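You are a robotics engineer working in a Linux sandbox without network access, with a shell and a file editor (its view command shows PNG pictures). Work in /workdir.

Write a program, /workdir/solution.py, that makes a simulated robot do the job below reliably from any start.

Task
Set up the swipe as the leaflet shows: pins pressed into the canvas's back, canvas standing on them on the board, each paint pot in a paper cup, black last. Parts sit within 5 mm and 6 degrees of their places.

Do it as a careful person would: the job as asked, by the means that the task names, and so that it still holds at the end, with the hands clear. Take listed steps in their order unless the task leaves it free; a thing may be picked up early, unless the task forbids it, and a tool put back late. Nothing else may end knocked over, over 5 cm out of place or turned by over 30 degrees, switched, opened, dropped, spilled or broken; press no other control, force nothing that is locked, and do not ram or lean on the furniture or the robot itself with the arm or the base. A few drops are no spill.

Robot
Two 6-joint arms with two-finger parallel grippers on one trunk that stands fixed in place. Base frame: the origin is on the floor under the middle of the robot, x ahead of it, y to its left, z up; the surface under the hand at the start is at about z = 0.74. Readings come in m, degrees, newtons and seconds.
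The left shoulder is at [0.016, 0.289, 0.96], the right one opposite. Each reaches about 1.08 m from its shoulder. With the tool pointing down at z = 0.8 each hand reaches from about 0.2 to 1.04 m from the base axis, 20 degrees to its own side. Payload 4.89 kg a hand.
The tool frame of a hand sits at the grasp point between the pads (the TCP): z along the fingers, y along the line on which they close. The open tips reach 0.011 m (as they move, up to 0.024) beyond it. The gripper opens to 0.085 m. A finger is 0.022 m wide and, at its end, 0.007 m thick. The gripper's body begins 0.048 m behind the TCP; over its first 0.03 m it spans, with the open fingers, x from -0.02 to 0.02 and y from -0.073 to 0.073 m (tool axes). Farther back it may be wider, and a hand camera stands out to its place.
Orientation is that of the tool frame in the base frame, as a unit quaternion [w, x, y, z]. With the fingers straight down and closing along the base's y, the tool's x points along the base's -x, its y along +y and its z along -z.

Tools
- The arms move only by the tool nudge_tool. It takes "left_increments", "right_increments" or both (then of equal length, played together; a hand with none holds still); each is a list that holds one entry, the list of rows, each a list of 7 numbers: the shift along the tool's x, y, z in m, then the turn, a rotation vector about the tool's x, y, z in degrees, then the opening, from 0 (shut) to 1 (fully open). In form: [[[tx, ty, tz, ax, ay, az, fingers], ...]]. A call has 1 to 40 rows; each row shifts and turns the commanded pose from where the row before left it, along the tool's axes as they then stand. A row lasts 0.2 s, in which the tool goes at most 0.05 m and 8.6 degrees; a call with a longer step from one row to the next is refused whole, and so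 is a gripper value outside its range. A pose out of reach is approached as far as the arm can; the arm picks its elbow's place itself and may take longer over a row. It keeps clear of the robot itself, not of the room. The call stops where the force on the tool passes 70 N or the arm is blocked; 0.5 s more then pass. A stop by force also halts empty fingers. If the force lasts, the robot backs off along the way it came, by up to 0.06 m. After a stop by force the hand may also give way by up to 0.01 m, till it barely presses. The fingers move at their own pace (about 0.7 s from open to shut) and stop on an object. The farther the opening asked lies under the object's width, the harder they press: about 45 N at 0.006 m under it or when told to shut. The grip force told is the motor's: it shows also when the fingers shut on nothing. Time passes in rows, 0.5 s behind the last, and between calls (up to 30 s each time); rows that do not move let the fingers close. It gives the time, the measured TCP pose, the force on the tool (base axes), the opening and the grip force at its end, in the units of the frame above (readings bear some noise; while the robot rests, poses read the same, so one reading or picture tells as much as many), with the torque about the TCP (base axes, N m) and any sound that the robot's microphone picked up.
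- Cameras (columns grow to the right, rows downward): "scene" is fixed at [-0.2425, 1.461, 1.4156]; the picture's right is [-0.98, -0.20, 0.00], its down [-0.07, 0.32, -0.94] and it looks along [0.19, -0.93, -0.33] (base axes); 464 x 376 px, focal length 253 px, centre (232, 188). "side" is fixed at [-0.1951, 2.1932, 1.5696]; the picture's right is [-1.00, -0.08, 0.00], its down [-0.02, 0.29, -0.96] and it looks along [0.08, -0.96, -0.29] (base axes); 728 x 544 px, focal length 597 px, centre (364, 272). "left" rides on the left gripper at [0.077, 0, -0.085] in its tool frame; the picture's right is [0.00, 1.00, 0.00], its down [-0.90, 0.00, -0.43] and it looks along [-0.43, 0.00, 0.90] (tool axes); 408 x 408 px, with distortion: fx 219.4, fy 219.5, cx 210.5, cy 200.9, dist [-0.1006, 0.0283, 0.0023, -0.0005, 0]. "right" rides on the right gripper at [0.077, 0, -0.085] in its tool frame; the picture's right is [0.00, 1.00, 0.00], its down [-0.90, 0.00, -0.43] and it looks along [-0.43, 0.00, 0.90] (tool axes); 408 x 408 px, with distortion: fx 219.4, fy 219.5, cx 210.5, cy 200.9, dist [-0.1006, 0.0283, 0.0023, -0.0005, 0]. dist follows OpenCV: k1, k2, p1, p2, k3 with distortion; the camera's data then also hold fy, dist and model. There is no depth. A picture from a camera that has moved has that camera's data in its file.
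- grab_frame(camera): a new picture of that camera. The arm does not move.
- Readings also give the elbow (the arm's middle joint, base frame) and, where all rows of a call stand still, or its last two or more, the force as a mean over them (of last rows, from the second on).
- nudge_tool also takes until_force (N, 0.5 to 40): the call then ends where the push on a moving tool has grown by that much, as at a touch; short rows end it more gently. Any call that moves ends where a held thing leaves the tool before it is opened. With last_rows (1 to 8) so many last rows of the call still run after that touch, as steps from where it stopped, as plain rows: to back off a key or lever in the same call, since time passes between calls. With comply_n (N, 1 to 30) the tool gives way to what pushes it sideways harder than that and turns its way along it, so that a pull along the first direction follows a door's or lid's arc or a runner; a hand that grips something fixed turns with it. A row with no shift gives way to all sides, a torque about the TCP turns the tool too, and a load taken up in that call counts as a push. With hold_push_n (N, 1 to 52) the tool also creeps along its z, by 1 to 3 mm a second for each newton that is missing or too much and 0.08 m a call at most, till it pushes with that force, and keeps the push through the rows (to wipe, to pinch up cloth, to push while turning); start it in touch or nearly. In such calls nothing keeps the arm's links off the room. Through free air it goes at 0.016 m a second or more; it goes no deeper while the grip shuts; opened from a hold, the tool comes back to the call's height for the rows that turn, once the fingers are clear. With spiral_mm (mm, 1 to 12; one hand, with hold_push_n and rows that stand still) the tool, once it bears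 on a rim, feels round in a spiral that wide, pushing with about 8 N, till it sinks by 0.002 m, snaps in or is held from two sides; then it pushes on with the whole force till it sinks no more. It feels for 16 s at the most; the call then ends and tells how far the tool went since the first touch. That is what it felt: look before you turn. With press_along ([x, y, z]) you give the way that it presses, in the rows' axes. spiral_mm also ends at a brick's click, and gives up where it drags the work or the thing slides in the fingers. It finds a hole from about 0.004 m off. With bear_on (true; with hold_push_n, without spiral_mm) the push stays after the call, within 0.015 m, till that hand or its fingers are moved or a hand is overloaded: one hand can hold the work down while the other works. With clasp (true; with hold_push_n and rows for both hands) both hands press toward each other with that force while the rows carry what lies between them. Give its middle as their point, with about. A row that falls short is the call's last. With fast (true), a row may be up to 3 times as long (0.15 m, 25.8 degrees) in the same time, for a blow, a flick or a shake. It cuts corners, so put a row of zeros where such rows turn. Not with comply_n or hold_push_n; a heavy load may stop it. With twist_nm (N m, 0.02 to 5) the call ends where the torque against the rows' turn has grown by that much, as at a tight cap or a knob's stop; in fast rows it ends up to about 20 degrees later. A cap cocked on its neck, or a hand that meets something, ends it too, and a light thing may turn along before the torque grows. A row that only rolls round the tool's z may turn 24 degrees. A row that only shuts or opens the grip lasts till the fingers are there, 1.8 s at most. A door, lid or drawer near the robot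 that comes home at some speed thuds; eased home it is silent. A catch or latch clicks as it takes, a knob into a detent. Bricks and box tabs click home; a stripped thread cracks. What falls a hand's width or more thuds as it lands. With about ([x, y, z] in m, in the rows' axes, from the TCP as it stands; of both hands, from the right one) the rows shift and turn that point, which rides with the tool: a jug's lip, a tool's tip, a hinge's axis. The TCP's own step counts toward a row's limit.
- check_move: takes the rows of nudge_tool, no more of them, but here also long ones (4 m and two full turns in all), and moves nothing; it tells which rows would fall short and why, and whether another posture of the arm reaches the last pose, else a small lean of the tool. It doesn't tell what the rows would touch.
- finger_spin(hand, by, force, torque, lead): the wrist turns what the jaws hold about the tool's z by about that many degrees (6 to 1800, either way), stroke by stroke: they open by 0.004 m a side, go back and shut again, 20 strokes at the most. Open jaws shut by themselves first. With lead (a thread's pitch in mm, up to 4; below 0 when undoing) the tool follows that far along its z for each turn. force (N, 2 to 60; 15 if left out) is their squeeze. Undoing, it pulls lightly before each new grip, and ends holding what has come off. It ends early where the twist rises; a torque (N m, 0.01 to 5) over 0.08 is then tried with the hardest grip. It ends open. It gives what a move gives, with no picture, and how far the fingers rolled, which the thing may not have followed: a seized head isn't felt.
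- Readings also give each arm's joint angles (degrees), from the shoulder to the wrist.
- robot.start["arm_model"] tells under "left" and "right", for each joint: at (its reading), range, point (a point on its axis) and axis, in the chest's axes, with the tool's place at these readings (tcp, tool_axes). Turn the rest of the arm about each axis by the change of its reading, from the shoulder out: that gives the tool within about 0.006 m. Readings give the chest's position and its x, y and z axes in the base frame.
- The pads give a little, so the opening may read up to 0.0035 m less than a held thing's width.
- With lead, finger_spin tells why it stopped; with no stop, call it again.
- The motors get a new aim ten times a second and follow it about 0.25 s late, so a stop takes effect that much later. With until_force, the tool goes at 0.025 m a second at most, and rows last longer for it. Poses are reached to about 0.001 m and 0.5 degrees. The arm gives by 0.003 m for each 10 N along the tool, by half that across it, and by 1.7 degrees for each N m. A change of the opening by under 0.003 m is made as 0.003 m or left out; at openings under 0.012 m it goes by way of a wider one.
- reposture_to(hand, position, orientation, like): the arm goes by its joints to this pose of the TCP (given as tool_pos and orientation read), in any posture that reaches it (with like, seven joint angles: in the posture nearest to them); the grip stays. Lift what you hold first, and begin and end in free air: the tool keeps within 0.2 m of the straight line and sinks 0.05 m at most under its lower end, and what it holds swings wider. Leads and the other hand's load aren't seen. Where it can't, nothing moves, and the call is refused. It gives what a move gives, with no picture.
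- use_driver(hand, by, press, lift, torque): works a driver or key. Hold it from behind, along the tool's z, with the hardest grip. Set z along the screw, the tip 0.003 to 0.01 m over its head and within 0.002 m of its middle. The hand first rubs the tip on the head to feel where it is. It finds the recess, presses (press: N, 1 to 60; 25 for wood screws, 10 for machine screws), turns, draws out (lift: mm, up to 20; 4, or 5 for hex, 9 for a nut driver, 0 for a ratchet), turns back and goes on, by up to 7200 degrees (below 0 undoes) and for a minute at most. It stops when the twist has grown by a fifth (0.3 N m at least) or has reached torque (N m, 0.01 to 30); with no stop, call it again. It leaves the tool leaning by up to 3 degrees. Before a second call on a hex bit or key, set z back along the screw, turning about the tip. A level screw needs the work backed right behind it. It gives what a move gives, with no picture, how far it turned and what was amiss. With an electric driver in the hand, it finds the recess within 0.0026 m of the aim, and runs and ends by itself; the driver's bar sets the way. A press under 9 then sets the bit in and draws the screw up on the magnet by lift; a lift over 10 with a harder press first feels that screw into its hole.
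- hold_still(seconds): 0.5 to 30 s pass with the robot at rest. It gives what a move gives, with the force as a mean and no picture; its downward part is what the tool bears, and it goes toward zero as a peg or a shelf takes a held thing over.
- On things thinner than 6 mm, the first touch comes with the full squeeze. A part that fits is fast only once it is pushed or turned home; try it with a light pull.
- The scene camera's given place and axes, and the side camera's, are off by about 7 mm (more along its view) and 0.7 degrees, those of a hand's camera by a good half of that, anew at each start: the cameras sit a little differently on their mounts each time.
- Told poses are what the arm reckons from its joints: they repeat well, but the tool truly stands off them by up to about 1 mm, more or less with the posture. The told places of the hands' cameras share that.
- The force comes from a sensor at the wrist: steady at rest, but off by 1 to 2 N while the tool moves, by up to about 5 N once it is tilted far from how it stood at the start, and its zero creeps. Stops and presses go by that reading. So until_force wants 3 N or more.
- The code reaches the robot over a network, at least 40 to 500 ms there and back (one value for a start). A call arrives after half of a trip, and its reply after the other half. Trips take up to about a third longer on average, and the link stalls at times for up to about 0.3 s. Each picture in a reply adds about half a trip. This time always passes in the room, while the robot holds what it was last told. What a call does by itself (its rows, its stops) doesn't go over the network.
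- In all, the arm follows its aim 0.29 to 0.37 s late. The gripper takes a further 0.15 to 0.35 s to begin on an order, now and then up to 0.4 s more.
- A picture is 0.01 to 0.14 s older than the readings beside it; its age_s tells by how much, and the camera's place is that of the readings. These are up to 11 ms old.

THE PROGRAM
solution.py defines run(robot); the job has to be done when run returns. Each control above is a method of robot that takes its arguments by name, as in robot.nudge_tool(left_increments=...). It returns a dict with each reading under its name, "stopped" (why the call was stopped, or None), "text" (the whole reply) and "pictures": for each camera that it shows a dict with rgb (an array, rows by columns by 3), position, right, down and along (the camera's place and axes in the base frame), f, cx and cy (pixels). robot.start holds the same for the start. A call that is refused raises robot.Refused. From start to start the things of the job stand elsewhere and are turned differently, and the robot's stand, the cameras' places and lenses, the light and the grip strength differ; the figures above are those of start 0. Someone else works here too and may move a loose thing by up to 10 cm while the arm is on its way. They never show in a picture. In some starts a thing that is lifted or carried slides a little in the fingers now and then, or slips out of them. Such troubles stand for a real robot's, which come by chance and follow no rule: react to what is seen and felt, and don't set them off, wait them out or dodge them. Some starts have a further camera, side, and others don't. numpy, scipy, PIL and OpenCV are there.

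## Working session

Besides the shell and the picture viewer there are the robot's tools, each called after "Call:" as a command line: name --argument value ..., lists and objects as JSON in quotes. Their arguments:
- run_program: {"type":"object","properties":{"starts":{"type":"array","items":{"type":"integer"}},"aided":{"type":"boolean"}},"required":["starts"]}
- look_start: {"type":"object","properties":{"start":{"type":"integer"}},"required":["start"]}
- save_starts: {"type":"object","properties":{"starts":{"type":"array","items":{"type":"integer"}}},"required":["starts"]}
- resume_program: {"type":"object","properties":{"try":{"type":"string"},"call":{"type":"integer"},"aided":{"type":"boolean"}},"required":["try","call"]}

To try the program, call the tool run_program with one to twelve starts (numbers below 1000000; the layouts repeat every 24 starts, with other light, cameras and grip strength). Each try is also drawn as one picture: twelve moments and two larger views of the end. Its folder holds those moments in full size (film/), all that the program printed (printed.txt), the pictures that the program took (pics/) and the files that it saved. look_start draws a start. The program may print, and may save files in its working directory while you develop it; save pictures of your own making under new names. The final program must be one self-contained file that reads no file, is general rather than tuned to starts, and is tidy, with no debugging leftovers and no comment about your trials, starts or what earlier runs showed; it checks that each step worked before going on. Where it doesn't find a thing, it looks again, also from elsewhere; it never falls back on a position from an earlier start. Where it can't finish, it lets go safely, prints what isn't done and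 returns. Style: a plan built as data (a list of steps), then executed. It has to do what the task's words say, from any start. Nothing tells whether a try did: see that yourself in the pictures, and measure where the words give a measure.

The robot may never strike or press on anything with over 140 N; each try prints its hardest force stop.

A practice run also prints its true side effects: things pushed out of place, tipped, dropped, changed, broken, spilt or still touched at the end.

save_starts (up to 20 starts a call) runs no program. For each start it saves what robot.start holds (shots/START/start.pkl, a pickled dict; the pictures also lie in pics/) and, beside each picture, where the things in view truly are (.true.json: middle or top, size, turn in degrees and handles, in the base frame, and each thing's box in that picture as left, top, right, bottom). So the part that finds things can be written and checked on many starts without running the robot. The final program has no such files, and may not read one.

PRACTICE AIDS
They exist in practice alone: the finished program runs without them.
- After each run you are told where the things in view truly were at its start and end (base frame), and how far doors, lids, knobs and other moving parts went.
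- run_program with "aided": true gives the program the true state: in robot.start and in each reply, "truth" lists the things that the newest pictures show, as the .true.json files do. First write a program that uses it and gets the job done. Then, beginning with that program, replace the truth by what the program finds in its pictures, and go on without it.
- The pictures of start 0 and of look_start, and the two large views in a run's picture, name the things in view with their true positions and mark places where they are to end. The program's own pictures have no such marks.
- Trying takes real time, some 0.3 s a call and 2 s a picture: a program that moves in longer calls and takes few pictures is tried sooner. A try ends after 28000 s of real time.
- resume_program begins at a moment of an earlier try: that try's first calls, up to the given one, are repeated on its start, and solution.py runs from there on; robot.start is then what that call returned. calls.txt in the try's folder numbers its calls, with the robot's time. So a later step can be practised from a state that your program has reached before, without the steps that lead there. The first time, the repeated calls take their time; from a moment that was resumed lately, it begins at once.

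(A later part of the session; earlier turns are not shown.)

```bash
cd /workdir && wc -l src/*.py debug.py && cat src/a_geometry.py src/b_arms.py
```

```text
   145 src/a_geometry.py
   193 src/b_arms.py
   310 src/c_vision.py
   286 src/d_things.py
   174 src/e_scene.py
   153 src/f_planner.py
   633 src/g_steps.py
    43 src/h_plan.py
    78 debug.py
  2015 total
"""Sets up a paint swipe: pins into the canvas, canvas onto the board, cups into the rack, pots into the cups."""
import copy
import itertools
from collections import Counter
from dataclasses import dataclass, replace
from functools import cached_property, partial

import cv2
import numpy as np
from scipy.ndimage import gaussian_filter, gaussian_filter1d
from scipy.optimize import least_squares
from scipy.spatial.transform import Rotation

# ---------------------------------------------------------------- the kit (metres; heights are in the base frame)

TABLE = 0.74

CANVAS_HALF, CANVAS_THICK, CANVAS_BAR = np.array([0.1525, 0.051]), 0.022, 0.03
CANVAS_BOX, CANVAS_BACK = np.append(CANVAS_HALF, CANVAS_THICK / 2), TABLE + CANVAS_THICK
CORNERS = np.array([[-1, -1], [-1, 1], [1, -1], [1, 1]])
HOLES = CORNERS * [0.1385, 0.037]

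# The board's frame lies amid its four spots; x runs along it and y points to the rack.
WELLS = np.array([[0.068 * k, 0.114] for k in range(-2, 3)])
SPOT_RADIUS, WELL_RADIUS = 0.012, 0.0237
SPOT_FLOOR, BOARD_TOP, WELL_EDGE, RACK_TOP, WELL_FLOOR = TABLE + np.array([0.0135, 0.016, 0.032, 0.034, 0.012])
LEAFLET_ORDER = ("green", "magenta", "teal", "violet", "black")

BLOCK_BOX, BLOCK_TOP = np.array([0.09, 0.024, 0.0105]), TABLE + 0.021

# Outlines as distances from the top and radii; a pin's needle goes on from its body to the full length.
OUTLINES = {
    "pin": np.array([[0, 9.2], [0.8, 9.8], [4, 9.8], [6.7, 6.3], [22.7, 7], [29.2, 12.6], [30.7, 12.6]]) / 1000,
    "cup": np.array([[0, 26.5], [1.3, 26.6], [2.6, 25.3], [55, 19.3]]) / 1000,
    "pot": np.array([[0, 29], [8, 29], [9, 27], [76, 16.5]]) / 1000,
}
# The height of the middle and the slope of the axis of a thing that lies on its side.
LYING = {"pin": (0.0115, 5.0), "cup": (0.0228, -7.7), "pot": (0.0232, -10.4)}
PIN_BODY, PIN_LENGTH = 0.031, 0.044
CANVAS_FACE = SPOT_FLOOR + PIN_BODY + CANVAS_THICK

CUP_HIGH, CUP_RIM, ASKEW_HEIGHT = 0.055, 0.0255, WELL_FLOOR + 0.036
POT_HIGH, LID_DISC = 0.076, 0.0203

# The heights of the things' tops in their places, and how far they must be lifted to pass over the others.
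SEATED = {"pin": CANVAS_BACK + PIN_BODY, "cup": WELL_FLOOR + CUP_HIGH, "pot": WELL_FLOOR + 0.005 + POT_HIGH}
RISES = {"pin": 0.05, "cup": 0.08, "pot": 0.08}

UP = np.array([0.0, 0.0, 1.0])
FINGERS_DOWN = np.diag([-1.0, 1.0, -1.0])


class Trouble(Exception):
    """Something didn't work out; the step is to be tried again."""


class Slip(Trouble):
    """A move ended because the fingers lost the feel of what they held."""


# ---------------------------------------------------------------- geometry

def unit(v):
    v = np.asarray(v, float)
    return v / np.linalg.norm(v, axis=-1, keepdims=True)


def rot(axis, deg):
    """Rotation matrices about the axis "x", "y" or "z"."""
    i = "xyz".index(axis)
    j, k = (i + 1) % 3, (i + 2) % 3
    angle = np.radians(deg)
    matrix = np.zeros(np.shape(angle) + (3, 3))
    matrix[..., i, i] = 1
    matrix[..., j, j] = matrix[..., k, k] = np.cos(angle)
    matrix[..., k, j], matrix[..., j, k] = np.sin(angle), -np.sin(angle)
    return matrix


def turn_of(matrix):
    """Rotation vector of a matrix, in degrees."""
    return np.degrees(Rotation.from_matrix(matrix).as_rotvec())


def turn_by(vector):
    return Rotation.from_rotvec(np.radians(vector)).as_matrix()


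def turn_onto(a, b):
    """The shortest rotation that takes one direction to another."""
    return turn_by(unit(np.cross(a, b) + [1e-12, 0, 0]) * angle_between(a, b))


def angle_between(a, b):
    return float(np.degrees(np.arctan2(np.linalg.norm(np.cross(a, b)), np.dot(a, b))))


def heading(deg, rise=0.0):
    return (rot("z", deg) @ rot("y", -rise))[..., 0]


def bearing(v):
    return float(np.degrees(np.arctan2(v[1], v[0])))


def wrap(deg, period=360):
    return (deg + period / 2) % period - period / 2


def at_height(xy, z):
    xy = np.asarray(xy, float)[..., :2]
    return np.concatenate([xy, np.full(xy.shape[:-1] + (1,), z)], -1)


def apart(a, b):
    """Distance in the table's plane."""
    return np.linalg.norm(np.asarray(a)[..., :2] - np.asarray(b)[..., :2], axis=-1)


def placed(frame, local):
    """Points of a flat frame (x, y, yaw) in the base frame."""
    return np.asarray(local, float) @ rot("z", frame[2])[:2, :2].T + frame[:2]


def fit_frame(local, seen):
    """The flat frame that takes the local points nearest to the seen ones."""
    local, seen = np.asarray(local, float), np.asarray(seen, float)[:, :2]
    a, b = local - local.mean(0), seen - seen.mean(0)
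    yaw = bearing([np.sum(a * b), np.sum(a[:, 0] * b[:, 1] - a[:, 1] * b[:, 0])])
    return np.array([*(seen.mean(0) - rot("z", yaw)[:2, :2] @ local.mean(0)), yaw])


def facing(yaw, lean=0.0):
    """Tool pointing down, leaned toward the bearing yaw; the camera rides on the side away from that bearing."""
    return rot("z", yaw) @ rot("y", -np.asarray(lean, float)) @ FINGERS_DOWN


def spokes(count):
    return heading(np.arange(count) * 360 / count)


def lattice(*axes):
    """All combinations of the given values, as rows."""
    return np.array(list(itertools.product(*axes)), float)


# ---------------------------------------------------------------- arms

SHOULDER = np.array([0.06, 0.42, 0.96])
MIRROR = {"left": np.array([1.0, 1.0, 1.0]), "right": np.array([1.0, -1.0, 1.0])}
UPPER_ARM, FOREARM, WRIST_SIDE, WRIST_OUT, TOOL_LENGTH = 0.425, 0.392, 0.134, 0.1, 0.242
JOINT_RANGE = np.array([[-100, 100], [-40, 105], [10, 155], [0, 268], [25, 155], [-171, 171]])
FULL_GAP = 0.085
OVERHEAD = TABLE + 0.115
CAMERA_AT = np.array([0.0768, 0.0, -0.085])


def joints_for(side, at, axes):
    """Joint angles for tool poses, with the elbow up; not a number where a pose is out of reach."""
    flip = MIRROR[side]
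    axes = axes * flip * flip[:, None]
    wrist = at * flip - TOOL_LENGTH * axes[..., 2] - SHOULDER
    radius = np.hypot(wrist[..., 0], wrist[..., 1])
    with np.errstate(invalid="ignore"):
        pan = np.arctan2(wrist[..., 1], wrist[..., 0]) + np.arcsin(WRIST_SIDE / radius)
        local = rot("z", -np.degrees(pan)) @ axes @ FINGERS_DOWN
        pitch = np.arctan2(local[..., 0, 2], local[..., 2, 2])
        out = np.sqrt(radius ** 2 - WRIST_SIDE ** 2) - WRIST_OUT * np.cos(pitch)
        up = wrist[..., 2] + WRIST_OUT * np.sin(pitch)
        elbow = np.arccos((out ** 2 + up ** 2 - UPPER_ARM ** 2 - FOREARM ** 2) / (2 * UPPER_ARM * FOREARM))
    lift = np.arctan2(out, up) - np.arctan2(FOREARM * np.sin(elbow), UPPER_ARM + FOREARM * np.cos(elbow))
    swing = np.arccos(np.clip(local[..., 1, 2], -1, 1))
    roll = np.arctan2(local[..., 1, 0], local[..., 1, 1])
    return np.degrees(np.stack([-pan, lift, elbow, lift + elbow - pitch, swing, roll], -1))


def axes_for(side, joints):
    """The tool's axes at these joint angles."""
    pan, lift, elbow, bend, swing, roll = np.moveaxis(joints, -1, 0)
    axes = rot("z", -pan) @ rot("y", lift + elbow - bend) @ rot("x", swing - 90) @ rot("z", roll) @ FINGERS_DOWN
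    return axes * MIRROR[side] * MIRROR[side][:, None]


def ease(side, at, axes):
    """Degrees that the joint nearest to its limit has left at tool poses; negative where the arm can't take them."""
    joints = joints_for(side, at, axes)
    room = np.minimum(joints - JOINT_RANGE[:, 0], JOINT_RANGE[:, 1] - joints).min(-1)
    folded = 275 - joints[..., 3] - np.maximum(np.abs(joints[..., 4] - 90) - 25, 0)
    return np.nan_to_num(np.minimum(room, folded), nan=-99.0)


def tip_reach(gap):
    """How far the fingertips stand beyond the TCP."""
    return np.sqrt(0.0575 ** 2 - (gap / 2 - 0.0055) ** 2) - 0.0336


def hand_points(gap):
    """Points on the skin of the fingers, the gripper and the camera, in the tool's frame."""
    inner, tip = gap / 2, tip_reach(gap)
    finger = [lattice([-0.011, -0.0055, 0, 0.0055, 0.011], [inner, inner + 0.008], tip - np.array([0, 0.008, 0.016])),
              lattice([-0.0135, 0, 0.0135], [inner + 0.013], [tip - 0.022]),
              lattice([-0.0135, 0, 0.0135], [inner + 0.022], [tip - 0.034]),
              lattice([-0.02, 0, 0.02], [inner + 0.013, inner + 0.031], [tip - 0.047]),
              lattice([-0.02, 0.02], [0.03, 0.05, 0.07], [-0.06, -0.085])]
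    body = [at_height(0.045 * spokes(12), z) for z in (-0.068, -0.11, -0.15)]
    wrist = [at_height(0.06 * spokes(12), z) for z in (-0.19, -0.24, -0.29)]
    camera = CAMERA_AT + lattice(*[[-0.02, 0, 0.02]] * 3)
    return np.vstack([*finger, np.vstack(finger) * [1, -1, 1], *body, *wrist, camera])


class Hand:
    """One arm, with the pose that it was last told, what it carries and what is known of its camera's mount."""

    def __init__(self, robot, side):
        self.robot, self.side, self.reply = robot, side, robot.start
        self.at, self.axes = self.measured()
        self.opening = min(self.gap, FULL_GAP)
        self.load = np.zeros((0, 3))
        self.mount = np.zeros(6)

    def measured(self):
        w, x, y, z = self.reply[self.side + "_orientation"]
        return np.array(self.reply[self.side + "_tool_pos"], float), Rotation.from_quat([x, y, z, w]).as_matrix()

    @property
    def gap(self):
        return float(self.reply[self.side + "_finger_gap"])

    @property
    def squeeze(self):
        return float(self.reply[self.side + "_gripper_force"])

    @property
    def force(self):
        return np.array(self.reply[self.side + "_contact_force"], float)

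    def play(self, poses, pace=0.04, still=2, **options):
        """Goes straight from pose to pose (None pauses); tells why the move was stopped, if it was."""
        rest = [0.0] * 6 + [float(np.clip(self.opening / FULL_GAP, 0, 1))]
        rows, at, axes = [], self.at, self.axes
        for pose in poses:
            if pose is None:
                rows.append((rest, at, axes))
                continue
            shift, turn = pose[0] - at, turn_of(axes.T @ pose[1])
            count = int(max(np.linalg.norm(shift) / pace, np.linalg.norm(turn) / 8)) + 1
            for _ in range(count):
                row = [*map(float, axes.T @ shift / count), *map(float, turn / count), rest[6]]
                at, axes = at + shift / count, axes @ turn_by(turn / count)
                rows.append((row, at, axes))
        rows += [(rest, at, axes)] * still
        for first in range(0, len(rows), 40):
            part = rows[first:first + 40]
            self.reply = self.robot.nudge_tool(**{self.side + "_increments": [[row for row, _, _ in part]]}, **options)
            self.at, self.axes = part[-1][1:]
            trace(self)
            if self.reply["stopped"] or np.linalg.norm(self.measured()[0] - self.at) > 0.02:
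                self.at, self.axes = self.measured()
                return self.reply["stopped"] or "fell short"
        return None

    def go(self, at, axes=None, pace=0.04):
        self.follow([(np.asarray(at, float), self.axes if axes is None else axes)], pace)

    def follow(self, poses, pace=0.04):
        stopped = self.play(poses, pace)
        if stopped:
            raise (Slip if "left the tool" in stopped else Trouble)(f"the {self.side} arm didn't get through: {stopped}")

    def shift(self, by, pace=0.04):
        self.go(self.at + by, pace=pace)

    def arrive(self, at, axes, within=0.0006):
        """Goes to a near pose, making up for how far the arm stands off what it is told."""
        for _ in range(3):
            now, turned = self.measured()
            if np.linalg.norm(at - now) < within and np.linalg.norm(turn_of(axes @ turned.T)) < 0.6:
                break
            self.go(self.at + at - now, axes @ turned.T @ self.axes, 0.01)

    def feel(self, by, force, pace=0.005):
        """Goes on till the push has grown by a force; tells whether it met something."""
        return self.play([(self.at + by, self.axes)], pace, until_force=force) is not None

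    def fingers(self, gap):
        """Opens or shuts the fingers, going on where a soft thing has made them halt."""
        self.opening = gap
        if self.play([], still=1) and abs(self.gap - gap) > 0.002:
            self.play([], still=1)

    def press_in(self, force):
        """Feels round below for a hole and presses into it; tells whether something snapped home."""
        self.play([], still=3, hold_push_n=force, spiral_mm=5, press_along=[*map(float, -UP @ self.axes)])
        self.at, self.axes = self.measured()
        return "snap" in self.reply["text"]

    def travel(self, at, axes, floor, upright=False):
        """Goes up till hand and load are above the floor's height, across, and down to a pose."""
        start, goal = joints_for(self.side, self.at, self.axes), joints_for(self.side, at, axes)
        if np.isnan(goal).any():
            raise Trouble(f"the {self.side} arm can't reach {np.round(at, 3)}")
        if np.isnan(start).any():
            start = np.delete(self.reply[self.side + "_joint angles"], 2)
        count = int(max(np.abs(goal - start).max() / 6, np.linalg.norm(at - self.at) / 0.035)) + 1
        shares = np.linspace(0, 1, count + 1)
        turns = axes_for(self.side, start + shares[:, None] * (goal - start))
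        places = self.at + shares[:, None] * (at - self.at)
        if upright:
            spins = turns @ self.axes.T
            yaws = np.degrees(np.arctan2(spins[:, 1, 0] - spins[:, 0, 1], spins[:, 0, 0] + spins[:, 1, 1]))
            level = rot("z", yaws) @ self.axes
            if (ease(self.side, places, level) > 0).all():
                turns = level
        lowest = (turns[:, 2] @ np.vstack([hand_points(self.opening), self.load]).T).min(1)
        places[:, 2] = np.maximum(places[:, 2], floor - lowest)
        for _ in range(15):
            short = np.nan_to_num(joints_for(self.side, places, turns)[:, 2]) < JOINT_RANGE[2, 0]
            places[short, :2] += 0.004 * unit((SHOULDER * MIRROR[self.side] - places[short])[:, :2])
        poses = list(zip(places, turns))
        rise = [None] * 2 * int(places[0, 2] > self.at[2] + 0.005)
        sink = [None] * 2 * int(places[-1, 2] > at[2] + 0.005)
        self.follow(poses[:1] + rise + poses[1:] + sink + [(at, axes)])

    def look(self):
        picture = self.robot.grab_frame(camera=self.side)["pictures"][self.side]
        return View(picture, self.mount, self.gap, *self.measured())

    def peer(self, target, distance, yaw=0.0, lean=0.0):
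        """Takes a picture of a point from about the given side, leaning the hand outward as far as its reach needs."""
        outward = rot("z", bearing(target - SHOULDER * MIRROR[self.side]))
        axes = outward @ rot("y", -np.arange(0.0, 60, 4)) @ outward.T @ facing(yaw, lean)
        places = target - axes @ (CAMERA_AT + distance * heading(180, 80))
        fits = np.flatnonzero(ease(self.side, places, axes) > 10)
        if not len(fits):
            raise Trouble(f"the {self.side} camera can't be brought to {np.round(target, 2)}")
        self.travel(places[fits[0]], axes[fits[0]], OVERHEAD)
        return self.look()
```

```bash
cd /workdir && cat src/g_steps.py
```

```text
# ---------------------------------------------------------------- the work

RESTS = {"left": np.array([0.5, 0.55, 1.05]), "right": np.array([0.5, -0.55, 1.05])}
# Where the cameras search: points of the table, with the hand's yaw and lean.
VANTAGES = [(0.78, 0.15, 0, 6), (0.8, 0.38, 0, 6), (0.98, 0.3, 0, 20), (0.98, 0.0, 0, 20), (0.72, 0.3, 0, -6), (0.72, 0.0, 0, -6),
            (0.85, 0.5, -60, 10), (0.85, 0.2, 60, 10), (0.85, 0.2, -70, 10)]
NEAR_VIEWS = [(-50, 0), (60, 0), (0, -8), (-100, 0)]
TUNING_VIEWS = [(0.3, 0, 0), (0.3, 85, -5), (0.3, -85, -5), (0.28, 0, 28)]
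HOVER = 0.04
HANDOVER = np.array([0.745, 0.0, TABLE + 0.125])
TURNOVER = np.array([0.7, 0.0, TABLE + 0.25])
CANVAS_TILT, CANVAS_BITE = 6.0, 0.02


class Job:
    def __init__(self, robot):
        self.left, self.right = self.hands = Hand(robot, "left"), Hand(robot, "right")
        self.scene = Scene()
        self.tuned = []
        self.holder = self.held = self.grasp = None
        self.lost, self.wary = [], False
        self.vantages, self.angles = itertools.cycle(VANTAGES), itertools.cycle(NEAR_VIEWS)
        self.canvas_grip = {}
        self.slid = self.canvas_placed = self.reviewed = False

    # ------------------------------------------------------------ getting about

    def rest(self, hand):
        if np.linalg.norm(hand.at - RESTS[hand.side]) > 0.02:
            hand.travel(RESTS[hand.side], facing(0), OVERHEAD)

    def use(self, hand):
        """Gives a hand the table to itself."""
        self.rest(self.right if hand is self.left else self.left)
        return hand

    def hand_near(self, point):
        """The hand to look at a point with: the one that is out already, unless the point lies far on the other side."""
        out = max(self.hands, key=lambda hand: np.linalg.norm(hand.at - RESTS[hand.side]))
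        other = self.right if out is self.left else self.left
        return self.use(self.holder or (out if point[1] * MIRROR[out.side][1] > -0.2 else other))

    def move_over(self, hand, at, axes):
        """Travels to a pose, just high enough to pass over all that stands near the way."""
        prisms = self.scene.prisms()
        way = at_height(np.linspace(hand.at, at, 12), TABLE)
        tops = [prism[6] for prism in prisms if clearance(way, prism[None]).min() < 0.16]
        upright = self.held is not None and self.held.kind != "pin" and self.in_hand().upright
        hand.travel(at, axes, max([TABLE + 0.02, *tops]) + 0.018, upright)

    def overlook(self, hand, target, distance, yaw=0.0, lean=0.0):
        if not len(hand.load):
            hand.opening = FULL_GAP
        return hand.peer(at_height(target, TABLE), distance, yaw, lean)

    def search(self, hand, take_in, found):
        """Looks where something was lost, then over a hand's side of the table from one place after the other, till all is found."""
        side = MIRROR[hand.side][1]
        while self.lost:
            around = self.lost.pop()
            for distance, yaw in ((0.34, 0), (0.42, 50 * side)):
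                if not found():
                    take_in(self.overlook(self.hand_near(around), around, distance, yaw, 4), around)
        for x, y, yaw, lean in VANTAGES:
            if not found():
                x, y, yaw, lean = next(self.vantages) if self.wary else (x, y, yaw, lean)
                around = np.array([x, self.scene.board[1] / 2 + side * (y + 0.1 * (side < 0))])
                take_in(self.overlook(self.use(hand), around, 0.42, side * yaw, lean), around)

    def take_in_left(self, view, around):
        self.scene.note_canvas_and_pins(view, around, 0.36)
        self.scene.note_block(view, around, 0.25)

    def take_in_right(self, view, around):
        scene = self.scene
        scene.note_cups_and_pots(view, around, 0.36)
        if self.wary and (scene.missing("cup") or scene.missing("pot")):
            scene.note_rack(view)
            scene.note_cups_and_pots(view, around, 0.36, list(filter(scene.missing, ("cup", "pot"))))

    def inspect(self, thing):
        """A thing as a near look shows it, with its neighbours brought up to date; where a grasp has missed, the look is from a new side."""
        hand, scene = self.hand_near(thing.at), self.scene
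        missed = any(apart(miss.at, thing.middle) < 0.05 for miss in scene.misses)
        for yaw, lean in (next(self.angles) if missed else (0, 4), next(self.angles)):
            view = self.overlook(hand, thing.middle, 0.22 + thing.at[2] - TABLE, yaw * MIRROR[hand.side][1], lean)
            if thing.kind == "pin":
                found = scene.note_canvas_and_pins(view, thing.at, 0)[0]
                scene.note_block(view, thing.at, 0.2)
            else:
                fallen = thing.lying or scene.ground(thing.at) > TABLE
                found = scene.note_cups_and_pots(view, thing.middle, 0.14, [thing.kind] * int(fallen))
                if scene.ground(thing.at) == RACK_TOP and thing.upright and scene.note_rack(view):
                    found = scene.stock(thing.kind, thing.colour)
            alike = [new for new in found if new in scene.stock(thing.kind, thing.colour) and apart(new.middle, thing.middle) < 0.03]
            if alike:
                return min(alike, key=lambda new: apart(new.middle, thing.middle))
        scene.loose = scene.without(thing).loose
        self.lost.append(thing.middle)
        raise Trouble(f"the {thing.kind} is no longer where it was")

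    # ------------------------------------------------------------ getting ready

    def tune_camera(self, hand):
        """Finds the board, and from several views of it how the hand's camera sits on its mount."""
        scene = self.scene
        self.use(hand)
        for y in (0.0, 0.3, -0.3):
            if scene.board is None:
                seen = see_board(self.overlook(hand, [0.82, y], 0.45, 0, 6), [0.82, y], 0.4)
                scene.board = seen and seen[0]
        if scene.board is None:
            raise Trouble("the board is not found")
        sightings = []
        for distance, yaw, lean in TUNING_VIEWS:
            middle = placed(scene.board, [0, 0.04])
            view = self.overlook(hand, middle, distance, yaw, lean)
            seen = see_board(view, middle, 0.24)
            if seen:
                scene.board = seen[0]
                sightings.append((view, seen[1]))
        if len(sightings) < 3:
            scene.board = None
            raise Trouble("the board was seen too seldom")
        mount, frame, error = tune_mount(sightings, scene.board)
        note("   mount", hand.side, mount, frame, error)
        if error > 0.6:
            raise Trouble("the views of the board disagree")
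        hand.mount[:], scene.board = mount, frame
        scene.note_rack(sightings[0][0])
        self.tuned.append(hand)

    def find_board(self, hand):
        """Looks for the board again; what is on it goes along."""
        scene = self.scene
        for yaw, lean in ((0, 6), (40, 15), (-40, 15)):
            middle = placed(scene.board, [0, 0.07])
            view = self.overlook(hand, middle, 0.4, yaw, lean)
            if scene.confirm_board(view):
                return
            filled = see_pots(view, SEATED["pot"], middle, 0.3) + see_cups(view, SEATED["cup"], middle, 0.3)
            seen = see_board(view, middle, 0.3, filled)
            if seen:
                scene.board = seen[0]
                if scene.standing is not None:
                    scene.standing = scene.board.copy()
                return
        raise Trouble("the board is not found")

    # ------------------------------------------------------------ small things

    def in_hand(self):
        """The held thing in the base frame."""
        at, axes = self.holder.measured()
        return Thing(self.held.kind, at + axes @ self.held.at, axes @ self.held.axis, self.held.colour, self.held.score)

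    def grasp_now(self):
        return Grasp(self.holder, self.grasp.style, *self.holder.measured(), 0.0)

    def hold(self, thing):
        at, axes = self.holder.measured()
        self.held = Thing(thing.kind, (thing.at - at) @ axes, thing.axis @ axes, thing.colour, thing.score)
        self.holder.load = self.held.rings().reshape(-1, 3)

    def gripping(self):
        """Whether the fingers' readings speak for a thing between them; a cup is too soft to tell."""
        hand, style = self.holder, self.grasp.style
        return self.held.kind == "cup" or hand.gap > min(style.closing + 0.001, style.width - 0.004) and hand.squeeze > 5

    def forget_held(self):
        self.holder.load = np.zeros((0, 3))
        self.holder = self.held = None

    def check_hold(self):
        """Sees how the held thing sits in the fingers now, and gives the picture."""
        hand, thing = self.holder, self.in_hand()
        view = hand.look()
        seen = see_held(view, thing)
        note("   tight", (seen.at - thing.at) @ view.tool_axes * 1000, round(seen.score, 2), hand.squeeze)
        if not self.gripping() or thing.kind == "cup" and seen.score < 0.8 and hand.squeeze < 0.3:
            truth_note(view, thing, None)
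            self.forget_held()
            self.lost.append(thing.middle)
            raise Trouble(f"the {thing.kind} has slipped out")
        self.slid = seen.score < (0.4 if thing.kind == "pin" else 0.7)
        if self.slid:
            other = see_held(view, thing, self.grasp.style.station)
            note("   loose", (other.at - thing.at) @ view.tool_axes * 1000, turn_of(turn_onto(thing.axis, other.axis)) @ view.tool_axes, round(other.score, 2))
            seen = other if other.score > max(0.7, seen.score + 0.15) else seen
        truth_note(view, thing, seen)
        if seen.score > 0.55:
            self.hold(seen)
        return view

    def carry(self, at, axes):
        """Takes the held thing to a pose of the tool, and gives the picture from there."""
        for _ in range(3):
            try:
                self.move_over(self.holder, at, axes)
                view = self.check_hold()
                self.scene.misses = [miss for miss in self.scene.misses if miss is not self.grasp]
                return view
            except Slip:
                self.check_hold()
        raise Trouble(f"the {self.held.kind} doesn't stay in the fingers")

    def pick(self, thing, grasp):
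        hand, style = self.use(grasp.hand), grasp.style
        self.scene.misses.append(grasp)
        hand.opening = style.opening
        self.move_over(hand, grasp.at + UP * HOVER, grasp.axes)
        exact = thing.refit(hand.look(), leeway([0.002, 0.002, 0], [0, 0, 5]), 0.004)
        note("   hover", thing.kind, (exact.at - thing.at) * 1000, angle_between(exact.axis, thing.axis), round(exact.score, 2))
        if exact.score < (0.5 if thing.upright else 0.35):
            raise Trouble(f"the {thing.kind} is no longer where it was")
        turn = turn_onto(thing.axis, exact.axis)
        at, axes = exact.at + turn @ (grasp.at - thing.at), turn @ grasp.axes
        hand.arrive(at + UP * HOVER, axes, 0.001)
        if hand.feel(-UP * HOVER, 5) and hand.measured()[0][2] > at[2] + 0.002:
            raise Trouble(f"the fingers met something on their way to the {thing.kind}")
        hand.fingers(style.closing)
        across = axes[:, 1] @ exact.axis
        if thing.lying and abs(across) < 0.5:
            exact = centred(thing.kind, exact.middle, unit(exact.axis - axes[:, 1] * across), thing.colour)
        self.holder, self.grasp = hand, grasp
        self.hold(exact)
        if not self.gripping():
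            self.forget_held()
            hand.fingers(style.opening)
            raise Trouble(f"the fingers missed the {thing.kind}")
        self.scene.loose.remove(thing)

    def placing(self, goal):
        """The tool pose that brings the held thing to a goal."""
        hand = self.holder
        places, axes, costs, ways = placings(self.scene, self.grasp_now(), self.in_hand(), goal)
        costs += np.abs(wrap(np.arange(len(costs)) * 10.0)) / (50 if apart(hand.at, goal.at) < 0.06 else 400)
        costs += 5 * np.maximum(1 - ways @ goal.axis, 0) ** 0.5
        if not np.isfinite(costs.min()):
            raise Trouble(f"there is no room to put the {goal.kind} down")
        return places[costs.argmin()], axes[costs.argmin()]

    def let_go(self):
        """Opens the fingers and lifts them clear."""
        hand = self.holder
        hand.fingers(min(max(hand.gap, 2 * OUTLINES[self.held.kind][0, 1]) + 0.011, FULL_GAP))
        self.forget_held()
        hand.shift(UP * HOVER, 0.012)

    def lay_down(self, goal):
        """Leaves the held thing on the table."""
        hand = self.holder
        at, axes = self.placing(goal)
        self.carry(at + UP * 0.025, axes)
        at, axes = self.placing(goal)
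        hand.arrive(at + UP * 0.02, axes, 0.002)
        hand.feel(UP * (at[2] - hand.measured()[0][2] - (0.002 if goal.kind == "cup" else 0.008)), 4, 0.003)
        left = self.in_hand()
        self.scene.loose.append(centred(goal.kind, at_height(left.middle, goal.middle[2]), goal.axis, left.colour))
        self.let_go()
        return self.scene.loose[-1]

    def make_room(self, place, reach, things):
        """Takes one of some loose things that is near another, or near a goal, to a free spot."""
        near = [other for other in things if other is not place and apart(other.middle, place.middle) < reach]
        for other in sorted(near, key=lambda other: apart(other.middle, place.middle)):
            if way_station(self.scene, self.hands, other, place, onward=False):
                other = self.inspect(other)
                station = way_station(self.scene, self.hands, other, place, onward=False)
                if station:
                    note("   room", other.kind, other.colour, other.at, station[2].at)
                    self.pick(other, station[1])
                    return self.lay_down(station[2])
        return None

    def fetch(self, goal):
        """Picks up a thing for a goal so that it can go there, moving it or its neighbours to a better place first if it has to."""
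        scene = self.scene
        self.make_room(goal, 0.045, [thing for thing in scene.loose if scene.ground(thing.middle) > TABLE])
        if not scene.stock(goal.kind, goal.colour):
            raise Trouble(f"no {goal.kind} for it is found")
        thing = min(scene.stock(goal.kind, goal.colour),
                    key=lambda thing: getattr(direct_grasp(scene, self.hands, thing, goal), "cost", 20) - 5 * thing.score
                    + 3 * sum(apart(miss.at, thing.middle) < 0.05 for miss in scene.misses))
        for _ in range(5):
            thing = self.inspect(thing)
            grasp = direct_grasp(scene, self.hands, thing, goal)
            station = way_station(scene, self.hands, thing, goal) if grasp is None or grasp.cost > 9 else None
            note("   plan", thing.kind, thing.colour, thing.at, thing.axis, round(thing.score, 2))
            note("     ", grasp and (grasp.hand.side, grasp.style.opening, round(grasp.cost, 1), round(angle_between(grasp.axes[:, 2], -UP))),
< truncated lines 292-333 >
...     hand.arrive(at + UP * 0.003, axes)
        snapped = hand.press_in(26)
        depth, scene.holes[k] = at[2] - hand.at[2], "unknown"
        note("   pressed", snapped, (hand.at - at) * 1000, hand.reply["time_s"], hand.reply["stopped"])
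        if not snapped and (depth < PIN_LENGTH - PIN_BODY or apart(hand.at, at) > 0.004):
            hand.shift(UP * (max(depth, 0) + 0.012), 0.005)
            raise Trouble("the pin doesn't go in")
        self.let_go()

    def aim_pin(self, k):
        """Gives the tool's pose in which the held pin's needle is at the mouth of a hole."""
        scene = self.scene
        for _ in range(4):
            goal = scene.home("pin", k)
            at, axes = self.placing(goal)
            view = self.carry(at + UP * (PIN_LENGTH - PIN_BODY + 0.012), axes)
            pin, hole = self.in_hand(), see_hole(view, goal.at, 0.008)
            note("   hole", hole, goal.at)
            if self.slid:
                raise Trouble("the pin has slid in the fingers")
            if hole is None:
                self.look_at_holes(self.holder)
                if scene.holes[k] != "empty":
                    raise Trouble("the hole isn't free")
            elif angle_between(pin.axis, -UP) < 4:
                return view.tool_at + hole - (pin.at + pin.axis * PIN_LENGTH), view.tool_axes
        raise Trouble("the pin can't be aimed at its hole")

    # ------------------------------------------------------------ canvas

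    def hold_canvas(self, hand, at, axes):
        """Notes where the canvas is in a hand; its z points out of its back."""
        tool_at, tool_axes = hand.measured()
        self.canvas_grip[hand] = (at - tool_at) @ tool_axes, tool_axes.T @ axes
        corners = np.vstack([lattice(*[[-1, 1]] * 3) * CANVAS_BOX, at_height(HOLES, CANVAS_BOX[2] + PIN_BODY)])
        hand.load = self.canvas_grip[hand][0] + corners @ self.canvas_grip[hand][1].T

    def release_canvas(self, hand, gap):
        hand.fingers(gap)
        del self.canvas_grip[hand]
        hand.load = np.zeros((0, 3))

    def canvas_pose(self, hand):
        if hand.gap < hand.opening + 0.004:
            self.release_canvas(hand, 0.05)
            raise Trouble("the canvas has slipped out")
        (at, axes), (offset, turn) = hand.measured(), self.canvas_grip[hand]
        return at + axes @ offset, axes @ turn

    def tool_for_canvas(self, hand, at, axes):
        offset, turn = self.canvas_grip[hand]
        return at - axes @ turn.T @ offset, axes @ turn.T

    def grip_canvas(self, hand, width, at, axes):
        hand.fingers(width - 0.012)
        if abs(hand.gap - width + 0.002) > 0.003:
            hand.fingers(width + 0.025)
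            raise Trouble("the fingers missed the canvas")
        self.hold_canvas(hand, at, axes)

    def lift_canvas(self):
        """The left hand takes the canvas by a long bar and holds it out with that bar on the far side."""
        hand, scene = self.use(self.left), self.scene
        frame, style, options = scene.lying, Style(0, 0.005, CANVAS_BAR + 0.015, 0, CANVAS_BAR), []
        middle = at_height(frame, TABLE + CANVAS_BOX[2])
        for bar, half, lean in itertools.product((-1, 1), (0, 180), (-20, -10, 0, 10, 20)):
            axes, turn = facing(frame[2] + half, lean), rot("z", -90 * bar - frame[2])
            at = grip_place(Thing("bar", at_height(placed(frame, [0, bar * (CANVAS_HALF[1] - CANVAS_BAR / 2)]), CANVAS_BACK - 0.006), UP), style, axes)
            out = HANDOVER + turn @ (at - middle), turn @ axes
            cost = pose_costs(scene.prisms(), hand, at[None], axes[None], style.opening, 0.1)[0]
            cost += pose_costs(scene.prisms(), hand, out[0][None], out[1][None], style.opening, HOVER)[0] + abs(lean) / 20
            options.append((cost, at, axes, out))
        cost, at, axes, out = min(options, key=lambda option: option[0])
        if not np.isfinite(cost):
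            raise Trouble("there is no way to take the canvas")
        hand.opening = style.opening
        self.move_over(hand, at + UP * 0.06, axes)
        seen, share = fit_slab(hand.look(), CANVAS_BOX, frame, CANVAS_BACK, 0.003)
        note("   canvas hover", seen - frame, share, cost)
        if share < 0.45 or apart(seen, frame) > 0.004:
            raise Trouble("the canvas is no longer where it was")
        hand.arrive(at + UP * 0.025, axes, 0.001)
        if hand.feel(-UP * 0.025, 5) and hand.measured()[0][2] > at[2] + 0.002:
            raise Trouble("the fingers met something on their way to the canvas")
        self.grip_canvas(hand, CANVAS_BAR, middle, rot("z", frame[2]))
        scene.lying = None
        hand.shift(UP * 0.02, 0.01)
        hand.travel(*out, HANDOVER[2] - CANVAS_BOX[2] - 0.005, upright=True)

    def edge_grip(self, at, axes, roll):
        """The right hand's pose on the near long edge of the canvas."""
        ahead = axes[:, 1] * np.sign(axes[0, 1])
        normal = axes[:, 2] * np.sign(axes[2, 2]) * roll
        return at + ahead * (CANVAS_BITE - CANVAS_HALF[1] - tip_reach(CANVAS_THICK)), np.column_stack([np.cross(normal, ahead), normal, ahead])

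    def grip_edge(self, at, axes, roll):
        """The right hand, from just before the canvas's near edge, slides onto it and shuts."""
        hand, (grip, level) = self.right, self.edge_grip(at, axes, roll)
        ahead = heading(bearing(level[:, 2])) * 0.04
        hand.go(grip - ahead, level)
        hand.arrive(grip - ahead, level, 0.0015)
        if hand.feel(ahead, 5):
            hand.shift(-ahead)
            raise Trouble("the fingers met the canvas's edge")
        self.grip_canvas(hand, CANVAS_THICK, at, axes)

    def hand_canvas_over(self):
        left, right = self.left, self.right
        at, axes = self.canvas_pose(left)
        grip, level = self.edge_grip(at, axes, 1)
        right.opening = 0.055
        if apart(right.at, grip) > 0.15:
            right.travel(grip + [-0.09, -0.22, 0.1], level, OVERHEAD)
        right.go(grip + [-0.09, 0, 0.05], level)
        seen = fit_box(right.look(), CANVAS_BOX, at, axes, leeway([0.004, 0.002, 0.004], [1, 6, 1], axes), 0.012)
        note("   handover", (seen[0] - at) * 1000, turn_of(seen[1] @ axes.T), seen[2])
        self.grip_edge(*(seen[:2] if seen[2] > 0.5 else (at, axes)), 1)
        self.release_canvas(left, CANVAS_BAR + 0.015)
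        left.shift(UP * 0.07, 0.02)
        left.travel(RESTS["left"], facing(0), left.at[2] - 0.03)

    def retake_canvas(self):
        """The right hand takes the canvas that stands on its pins."""
        hand, (at, axes) = self.use(self.right), self.canvas_on_toes(self.scene.standing, rot("x", 180))
        grip, level = self.edge_grip(at, axes, -1)
        hand.opening = 0.05
        self.move_over(hand, grip - heading(bearing(level[:, 2])) * 0.05, level)
        self.grip_edge(at, axes, -1)
        self.scene.standing = None
        hand.shift(UP * 0.015, 0.01)

    def turn_canvas_over(self):
        rolls = [(TURNOVER, facing(0, 90) @ rot("z", roll)) for roll in (90, 45, 0, -45, -90)]
        self.right.follow([rolls[0], None, *rolls[1:]])

    def canvas_on_toes(self, frame, like):
        """The canvas's pose in a frame on the board, face up and tipped forward onto its far pins, the way round that is like some axes."""
        toe = np.array([0, HOLES[-1, 1] + OUTLINES["pin"][0, 1], -CANVAS_BOX[2] - PIN_BODY])
        tipped = rot("z", frame[2]) @ rot("x", -CANVAS_TILT)
        at = at_height(placed(frame, toe[:2]), SPOT_FLOOR) - tipped @ toe
        return at, max((tipped @ rot(axis, 180) for axis in "xy"), key=lambda flipped: np.trace(flipped.T @ like))

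    def tool_over_spots(self):
        return self.tool_for_canvas(self.right, *self.canvas_on_toes(self.scene.board, self.canvas_pose(self.right)[1]))

    def watch_board(self, yaw=0.0):
        if not self.canvas_grip:
            self.use(self.left)
        return self.overlook(self.left, placed(self.scene.board, [0, 0.02]), 0.38, yaw, 4)

    def set_canvas_down(self):
        hand, scene = self.right, self.scene
        at, axes = self.tool_over_spots()
        hand.follow([(at_height(at, max(hand.at[2], at[2] + 0.015)), axes), None, (at + UP * 0.015, axes)], 0.03)
        for _ in range(4):
            view = self.watch_board()
            if not scene.confirm_board(view):
                hand.shift(UP * 0.04)
                self.find_board(self.left)
                view = self.watch_board()
            at, axes = self.canvas_pose(hand)
            seen = fit_box(view, CANVAS_BOX, at, axes, leeway([0.006, 0.006, 0.0007], [0.5, 0.5, 4], axes), 0.015)
            note("   canvas in hand", (seen[0] - at) * 1000, turn_of(seen[1] @ axes.T), seen[2])
            if seen[2] < 0.5:
                raise Trouble("the canvas is not seen in the fingers")
            self.hold_canvas(hand, *seen[:2])
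            at, axes = self.tool_over_spots()
            moved = apart(hand.measured()[0], at) + 0.15 * np.radians(np.linalg.norm(turn_of(axes @ hand.measured()[1].T)))
            hand.arrive(at + UP * 0.012, axes)
            if moved < 0.006:
                break
        hand.feel(-UP * 0.018, 4, 0.002)
        note("   canvas down", (hand.measured()[0] - at) * 1000)
        self.release_canvas(hand, 0.05)
        scene.standing = scene.board.copy()
        hand.shift(-heading(bearing(axes[:, 2])) * 0.05, 0.01)
        hand.shift(UP * 0.1)

    def look_at_canvas(self):
        """Sees where the canvas is, unless a hand holds it."""
        scene = self.scene
        self.canvas_placed = False
        if self.canvas_grip or scene.standing is None:
            return self.look_at_holes()
        for yaw in (0, -50):
            view = self.watch_board(yaw)
            if not scene.confirm_board(view):
                self.find_board(self.left)
            frame, share = fit_slab(view, CANVAS_BOX, scene.standing, CANVAS_FACE, 0.01)
            note("   standing", frame, scene.board, share)
            if share < 0.55:
                frame = see_slab(view, "pale", CANVAS_BOX, CANVAS_FACE, scene.standing, 0.15)
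            if frame is not None:
                scene.standing = np.array([*frame[:2], scene.board[2] + wrap(frame[2] - scene.board[2], 180)])
                self.canvas_placed = apart(placed(scene.standing, HOLES), placed(scene.board, HOLES)).max() < 0.004
                return
        scene.standing = None
        raise Trouble("the canvas is not seen on the board")

    def stand_canvas(self):
        scene = self.scene
        if not self.canvas_grip and scene.standing is not None:
            self.retake_canvas()
        if not self.canvas_grip:
            self.search(self.left, self.take_in_left, lambda: scene.lying is not None)
            if scene.lying is None:
                raise Trouble("the canvas is not found")
            self.lift_canvas()
        if self.left in self.canvas_grip:
            self.hand_canvas_over()
        if self.canvas_pose(self.right)[1][2, 2] > 0:
            self.turn_canvas_over()
        self.set_canvas_down()

    # ------------------------------------------------------------ cups and pots

    def look_at_well(self, k):
        """Looks at the rack till it is plain what a well holds."""
        scene = self.scene
        for yaw, lean in ((0, 8), (50, 8), (-50, 8)):
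            well = scene.home("cup", k).at
            hand = self.hand_near(well)
            view = self.overlook(hand, well, 0.3, yaw, lean)
            if k in scene.note_rack(view):
                scene.note_cups_and_pots(view, well, 0.2)
                return
            if not scene.confirm_board(view):
                self.find_board(hand)
        raise Trouble("it can't be seen what the well holds")

    def fill_well(self, kind, k):
        """Puts a cup into a well, or the pot that the leaflet shows into the cup there."""
        scene, before = self.scene, "empty" if kind == "cup" else "cup"
        if scene.wells[k] == before:
            self.search(self.right, self.take_in_right, lambda: not scene.missing("cup") and not scene.missing("pot"))
        if scene.wells[k] != before:
            return
        self.reviewed = False
        self.fetch(scene.home(kind, k))
        hand, trusted = self.holder, False
        for _ in range(4):
            at, axes = self.placing(scene.home(kind, k))
            view = self.carry(at + UP * RISES[kind], axes)
            if not scene.confirm_board(view) and not trusted and angle_between(view.pose()[1][:, 2], -UP) < 50:
                self.find_board(hand)
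                trusted = True
            elif angle_between(self.in_hand().axis, -UP) < 5:
                at, axes = self.placing(scene.home(kind, k))
                hand.arrive(at + UP * 0.065, axes, 0.001)
                hand.feel(-UP * (0.067 if kind == "cup" else 0.075), 4)
                note("   down", (hand.measured()[0] - at) * 1000)
                if hand.measured()[0][2] < at[2] + 0.005:
                    scene.wells[k] = "unknown"
                    return self.let_go()
        raise Trouble(f"the {kind} doesn't go into its place")

    # ------------------------------------------------------------ at the end, and after a trouble

    def review(self):
        """Looks the whole set-up over once more."""
        self.use(self.left)
        self.look_at_canvas()
        unseen = set(range(len(WELLS))) - set(self.scene.note_rack(self.overlook(self.left, self.scene.home("cup", 2).at, 0.36, 0, 8)))
        for k in unseen:
            self.look_at_well(k)
        self.reviewed = True

    def put_aside(self):
        """Leaves the held thing in a free place, as it rests best, or else as it is held."""
        hand, thing = self.holder, self.in_hand()
        spots = free_spots(self.scene, thing, thing.at)
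        for spot in spots:
            options = leavings(self.scene, self.grasp_now(), thing, spot)
            if options:
                return self.lay_down(min(options, key=lambda option: option[0])[1])
        self.carry(spots[0] + UP * 0.1, hand.axes)
        hand.feel(-UP * 0.1, 4)
        self.lost.append(spots[0])
        return self.let_go()

    def recover(self):
        """Leaves the hands clear of the table, and empty but for the canvas."""
        self.wary = True
        for _ in range(3):
            try:
                if self.held:
                    self.check_hold()
                    self.put_aside()
                for hand in self.hands:
                    if hand not in self.canvas_grip and hand.at[2] < OVERHEAD:
                        hand.shift(UP * HOVER, 0.015)
                return
            except Trouble as trouble:
                print(f"Getting clear: {trouble}")

    def clear_hands(self):
        for hand in self.hands:
            self.rest(hand)

    def hands_clear(self):
        return all(np.linalg.norm(hand.at - RESTS[hand.side]) < 0.02 for hand in self.hands)
```

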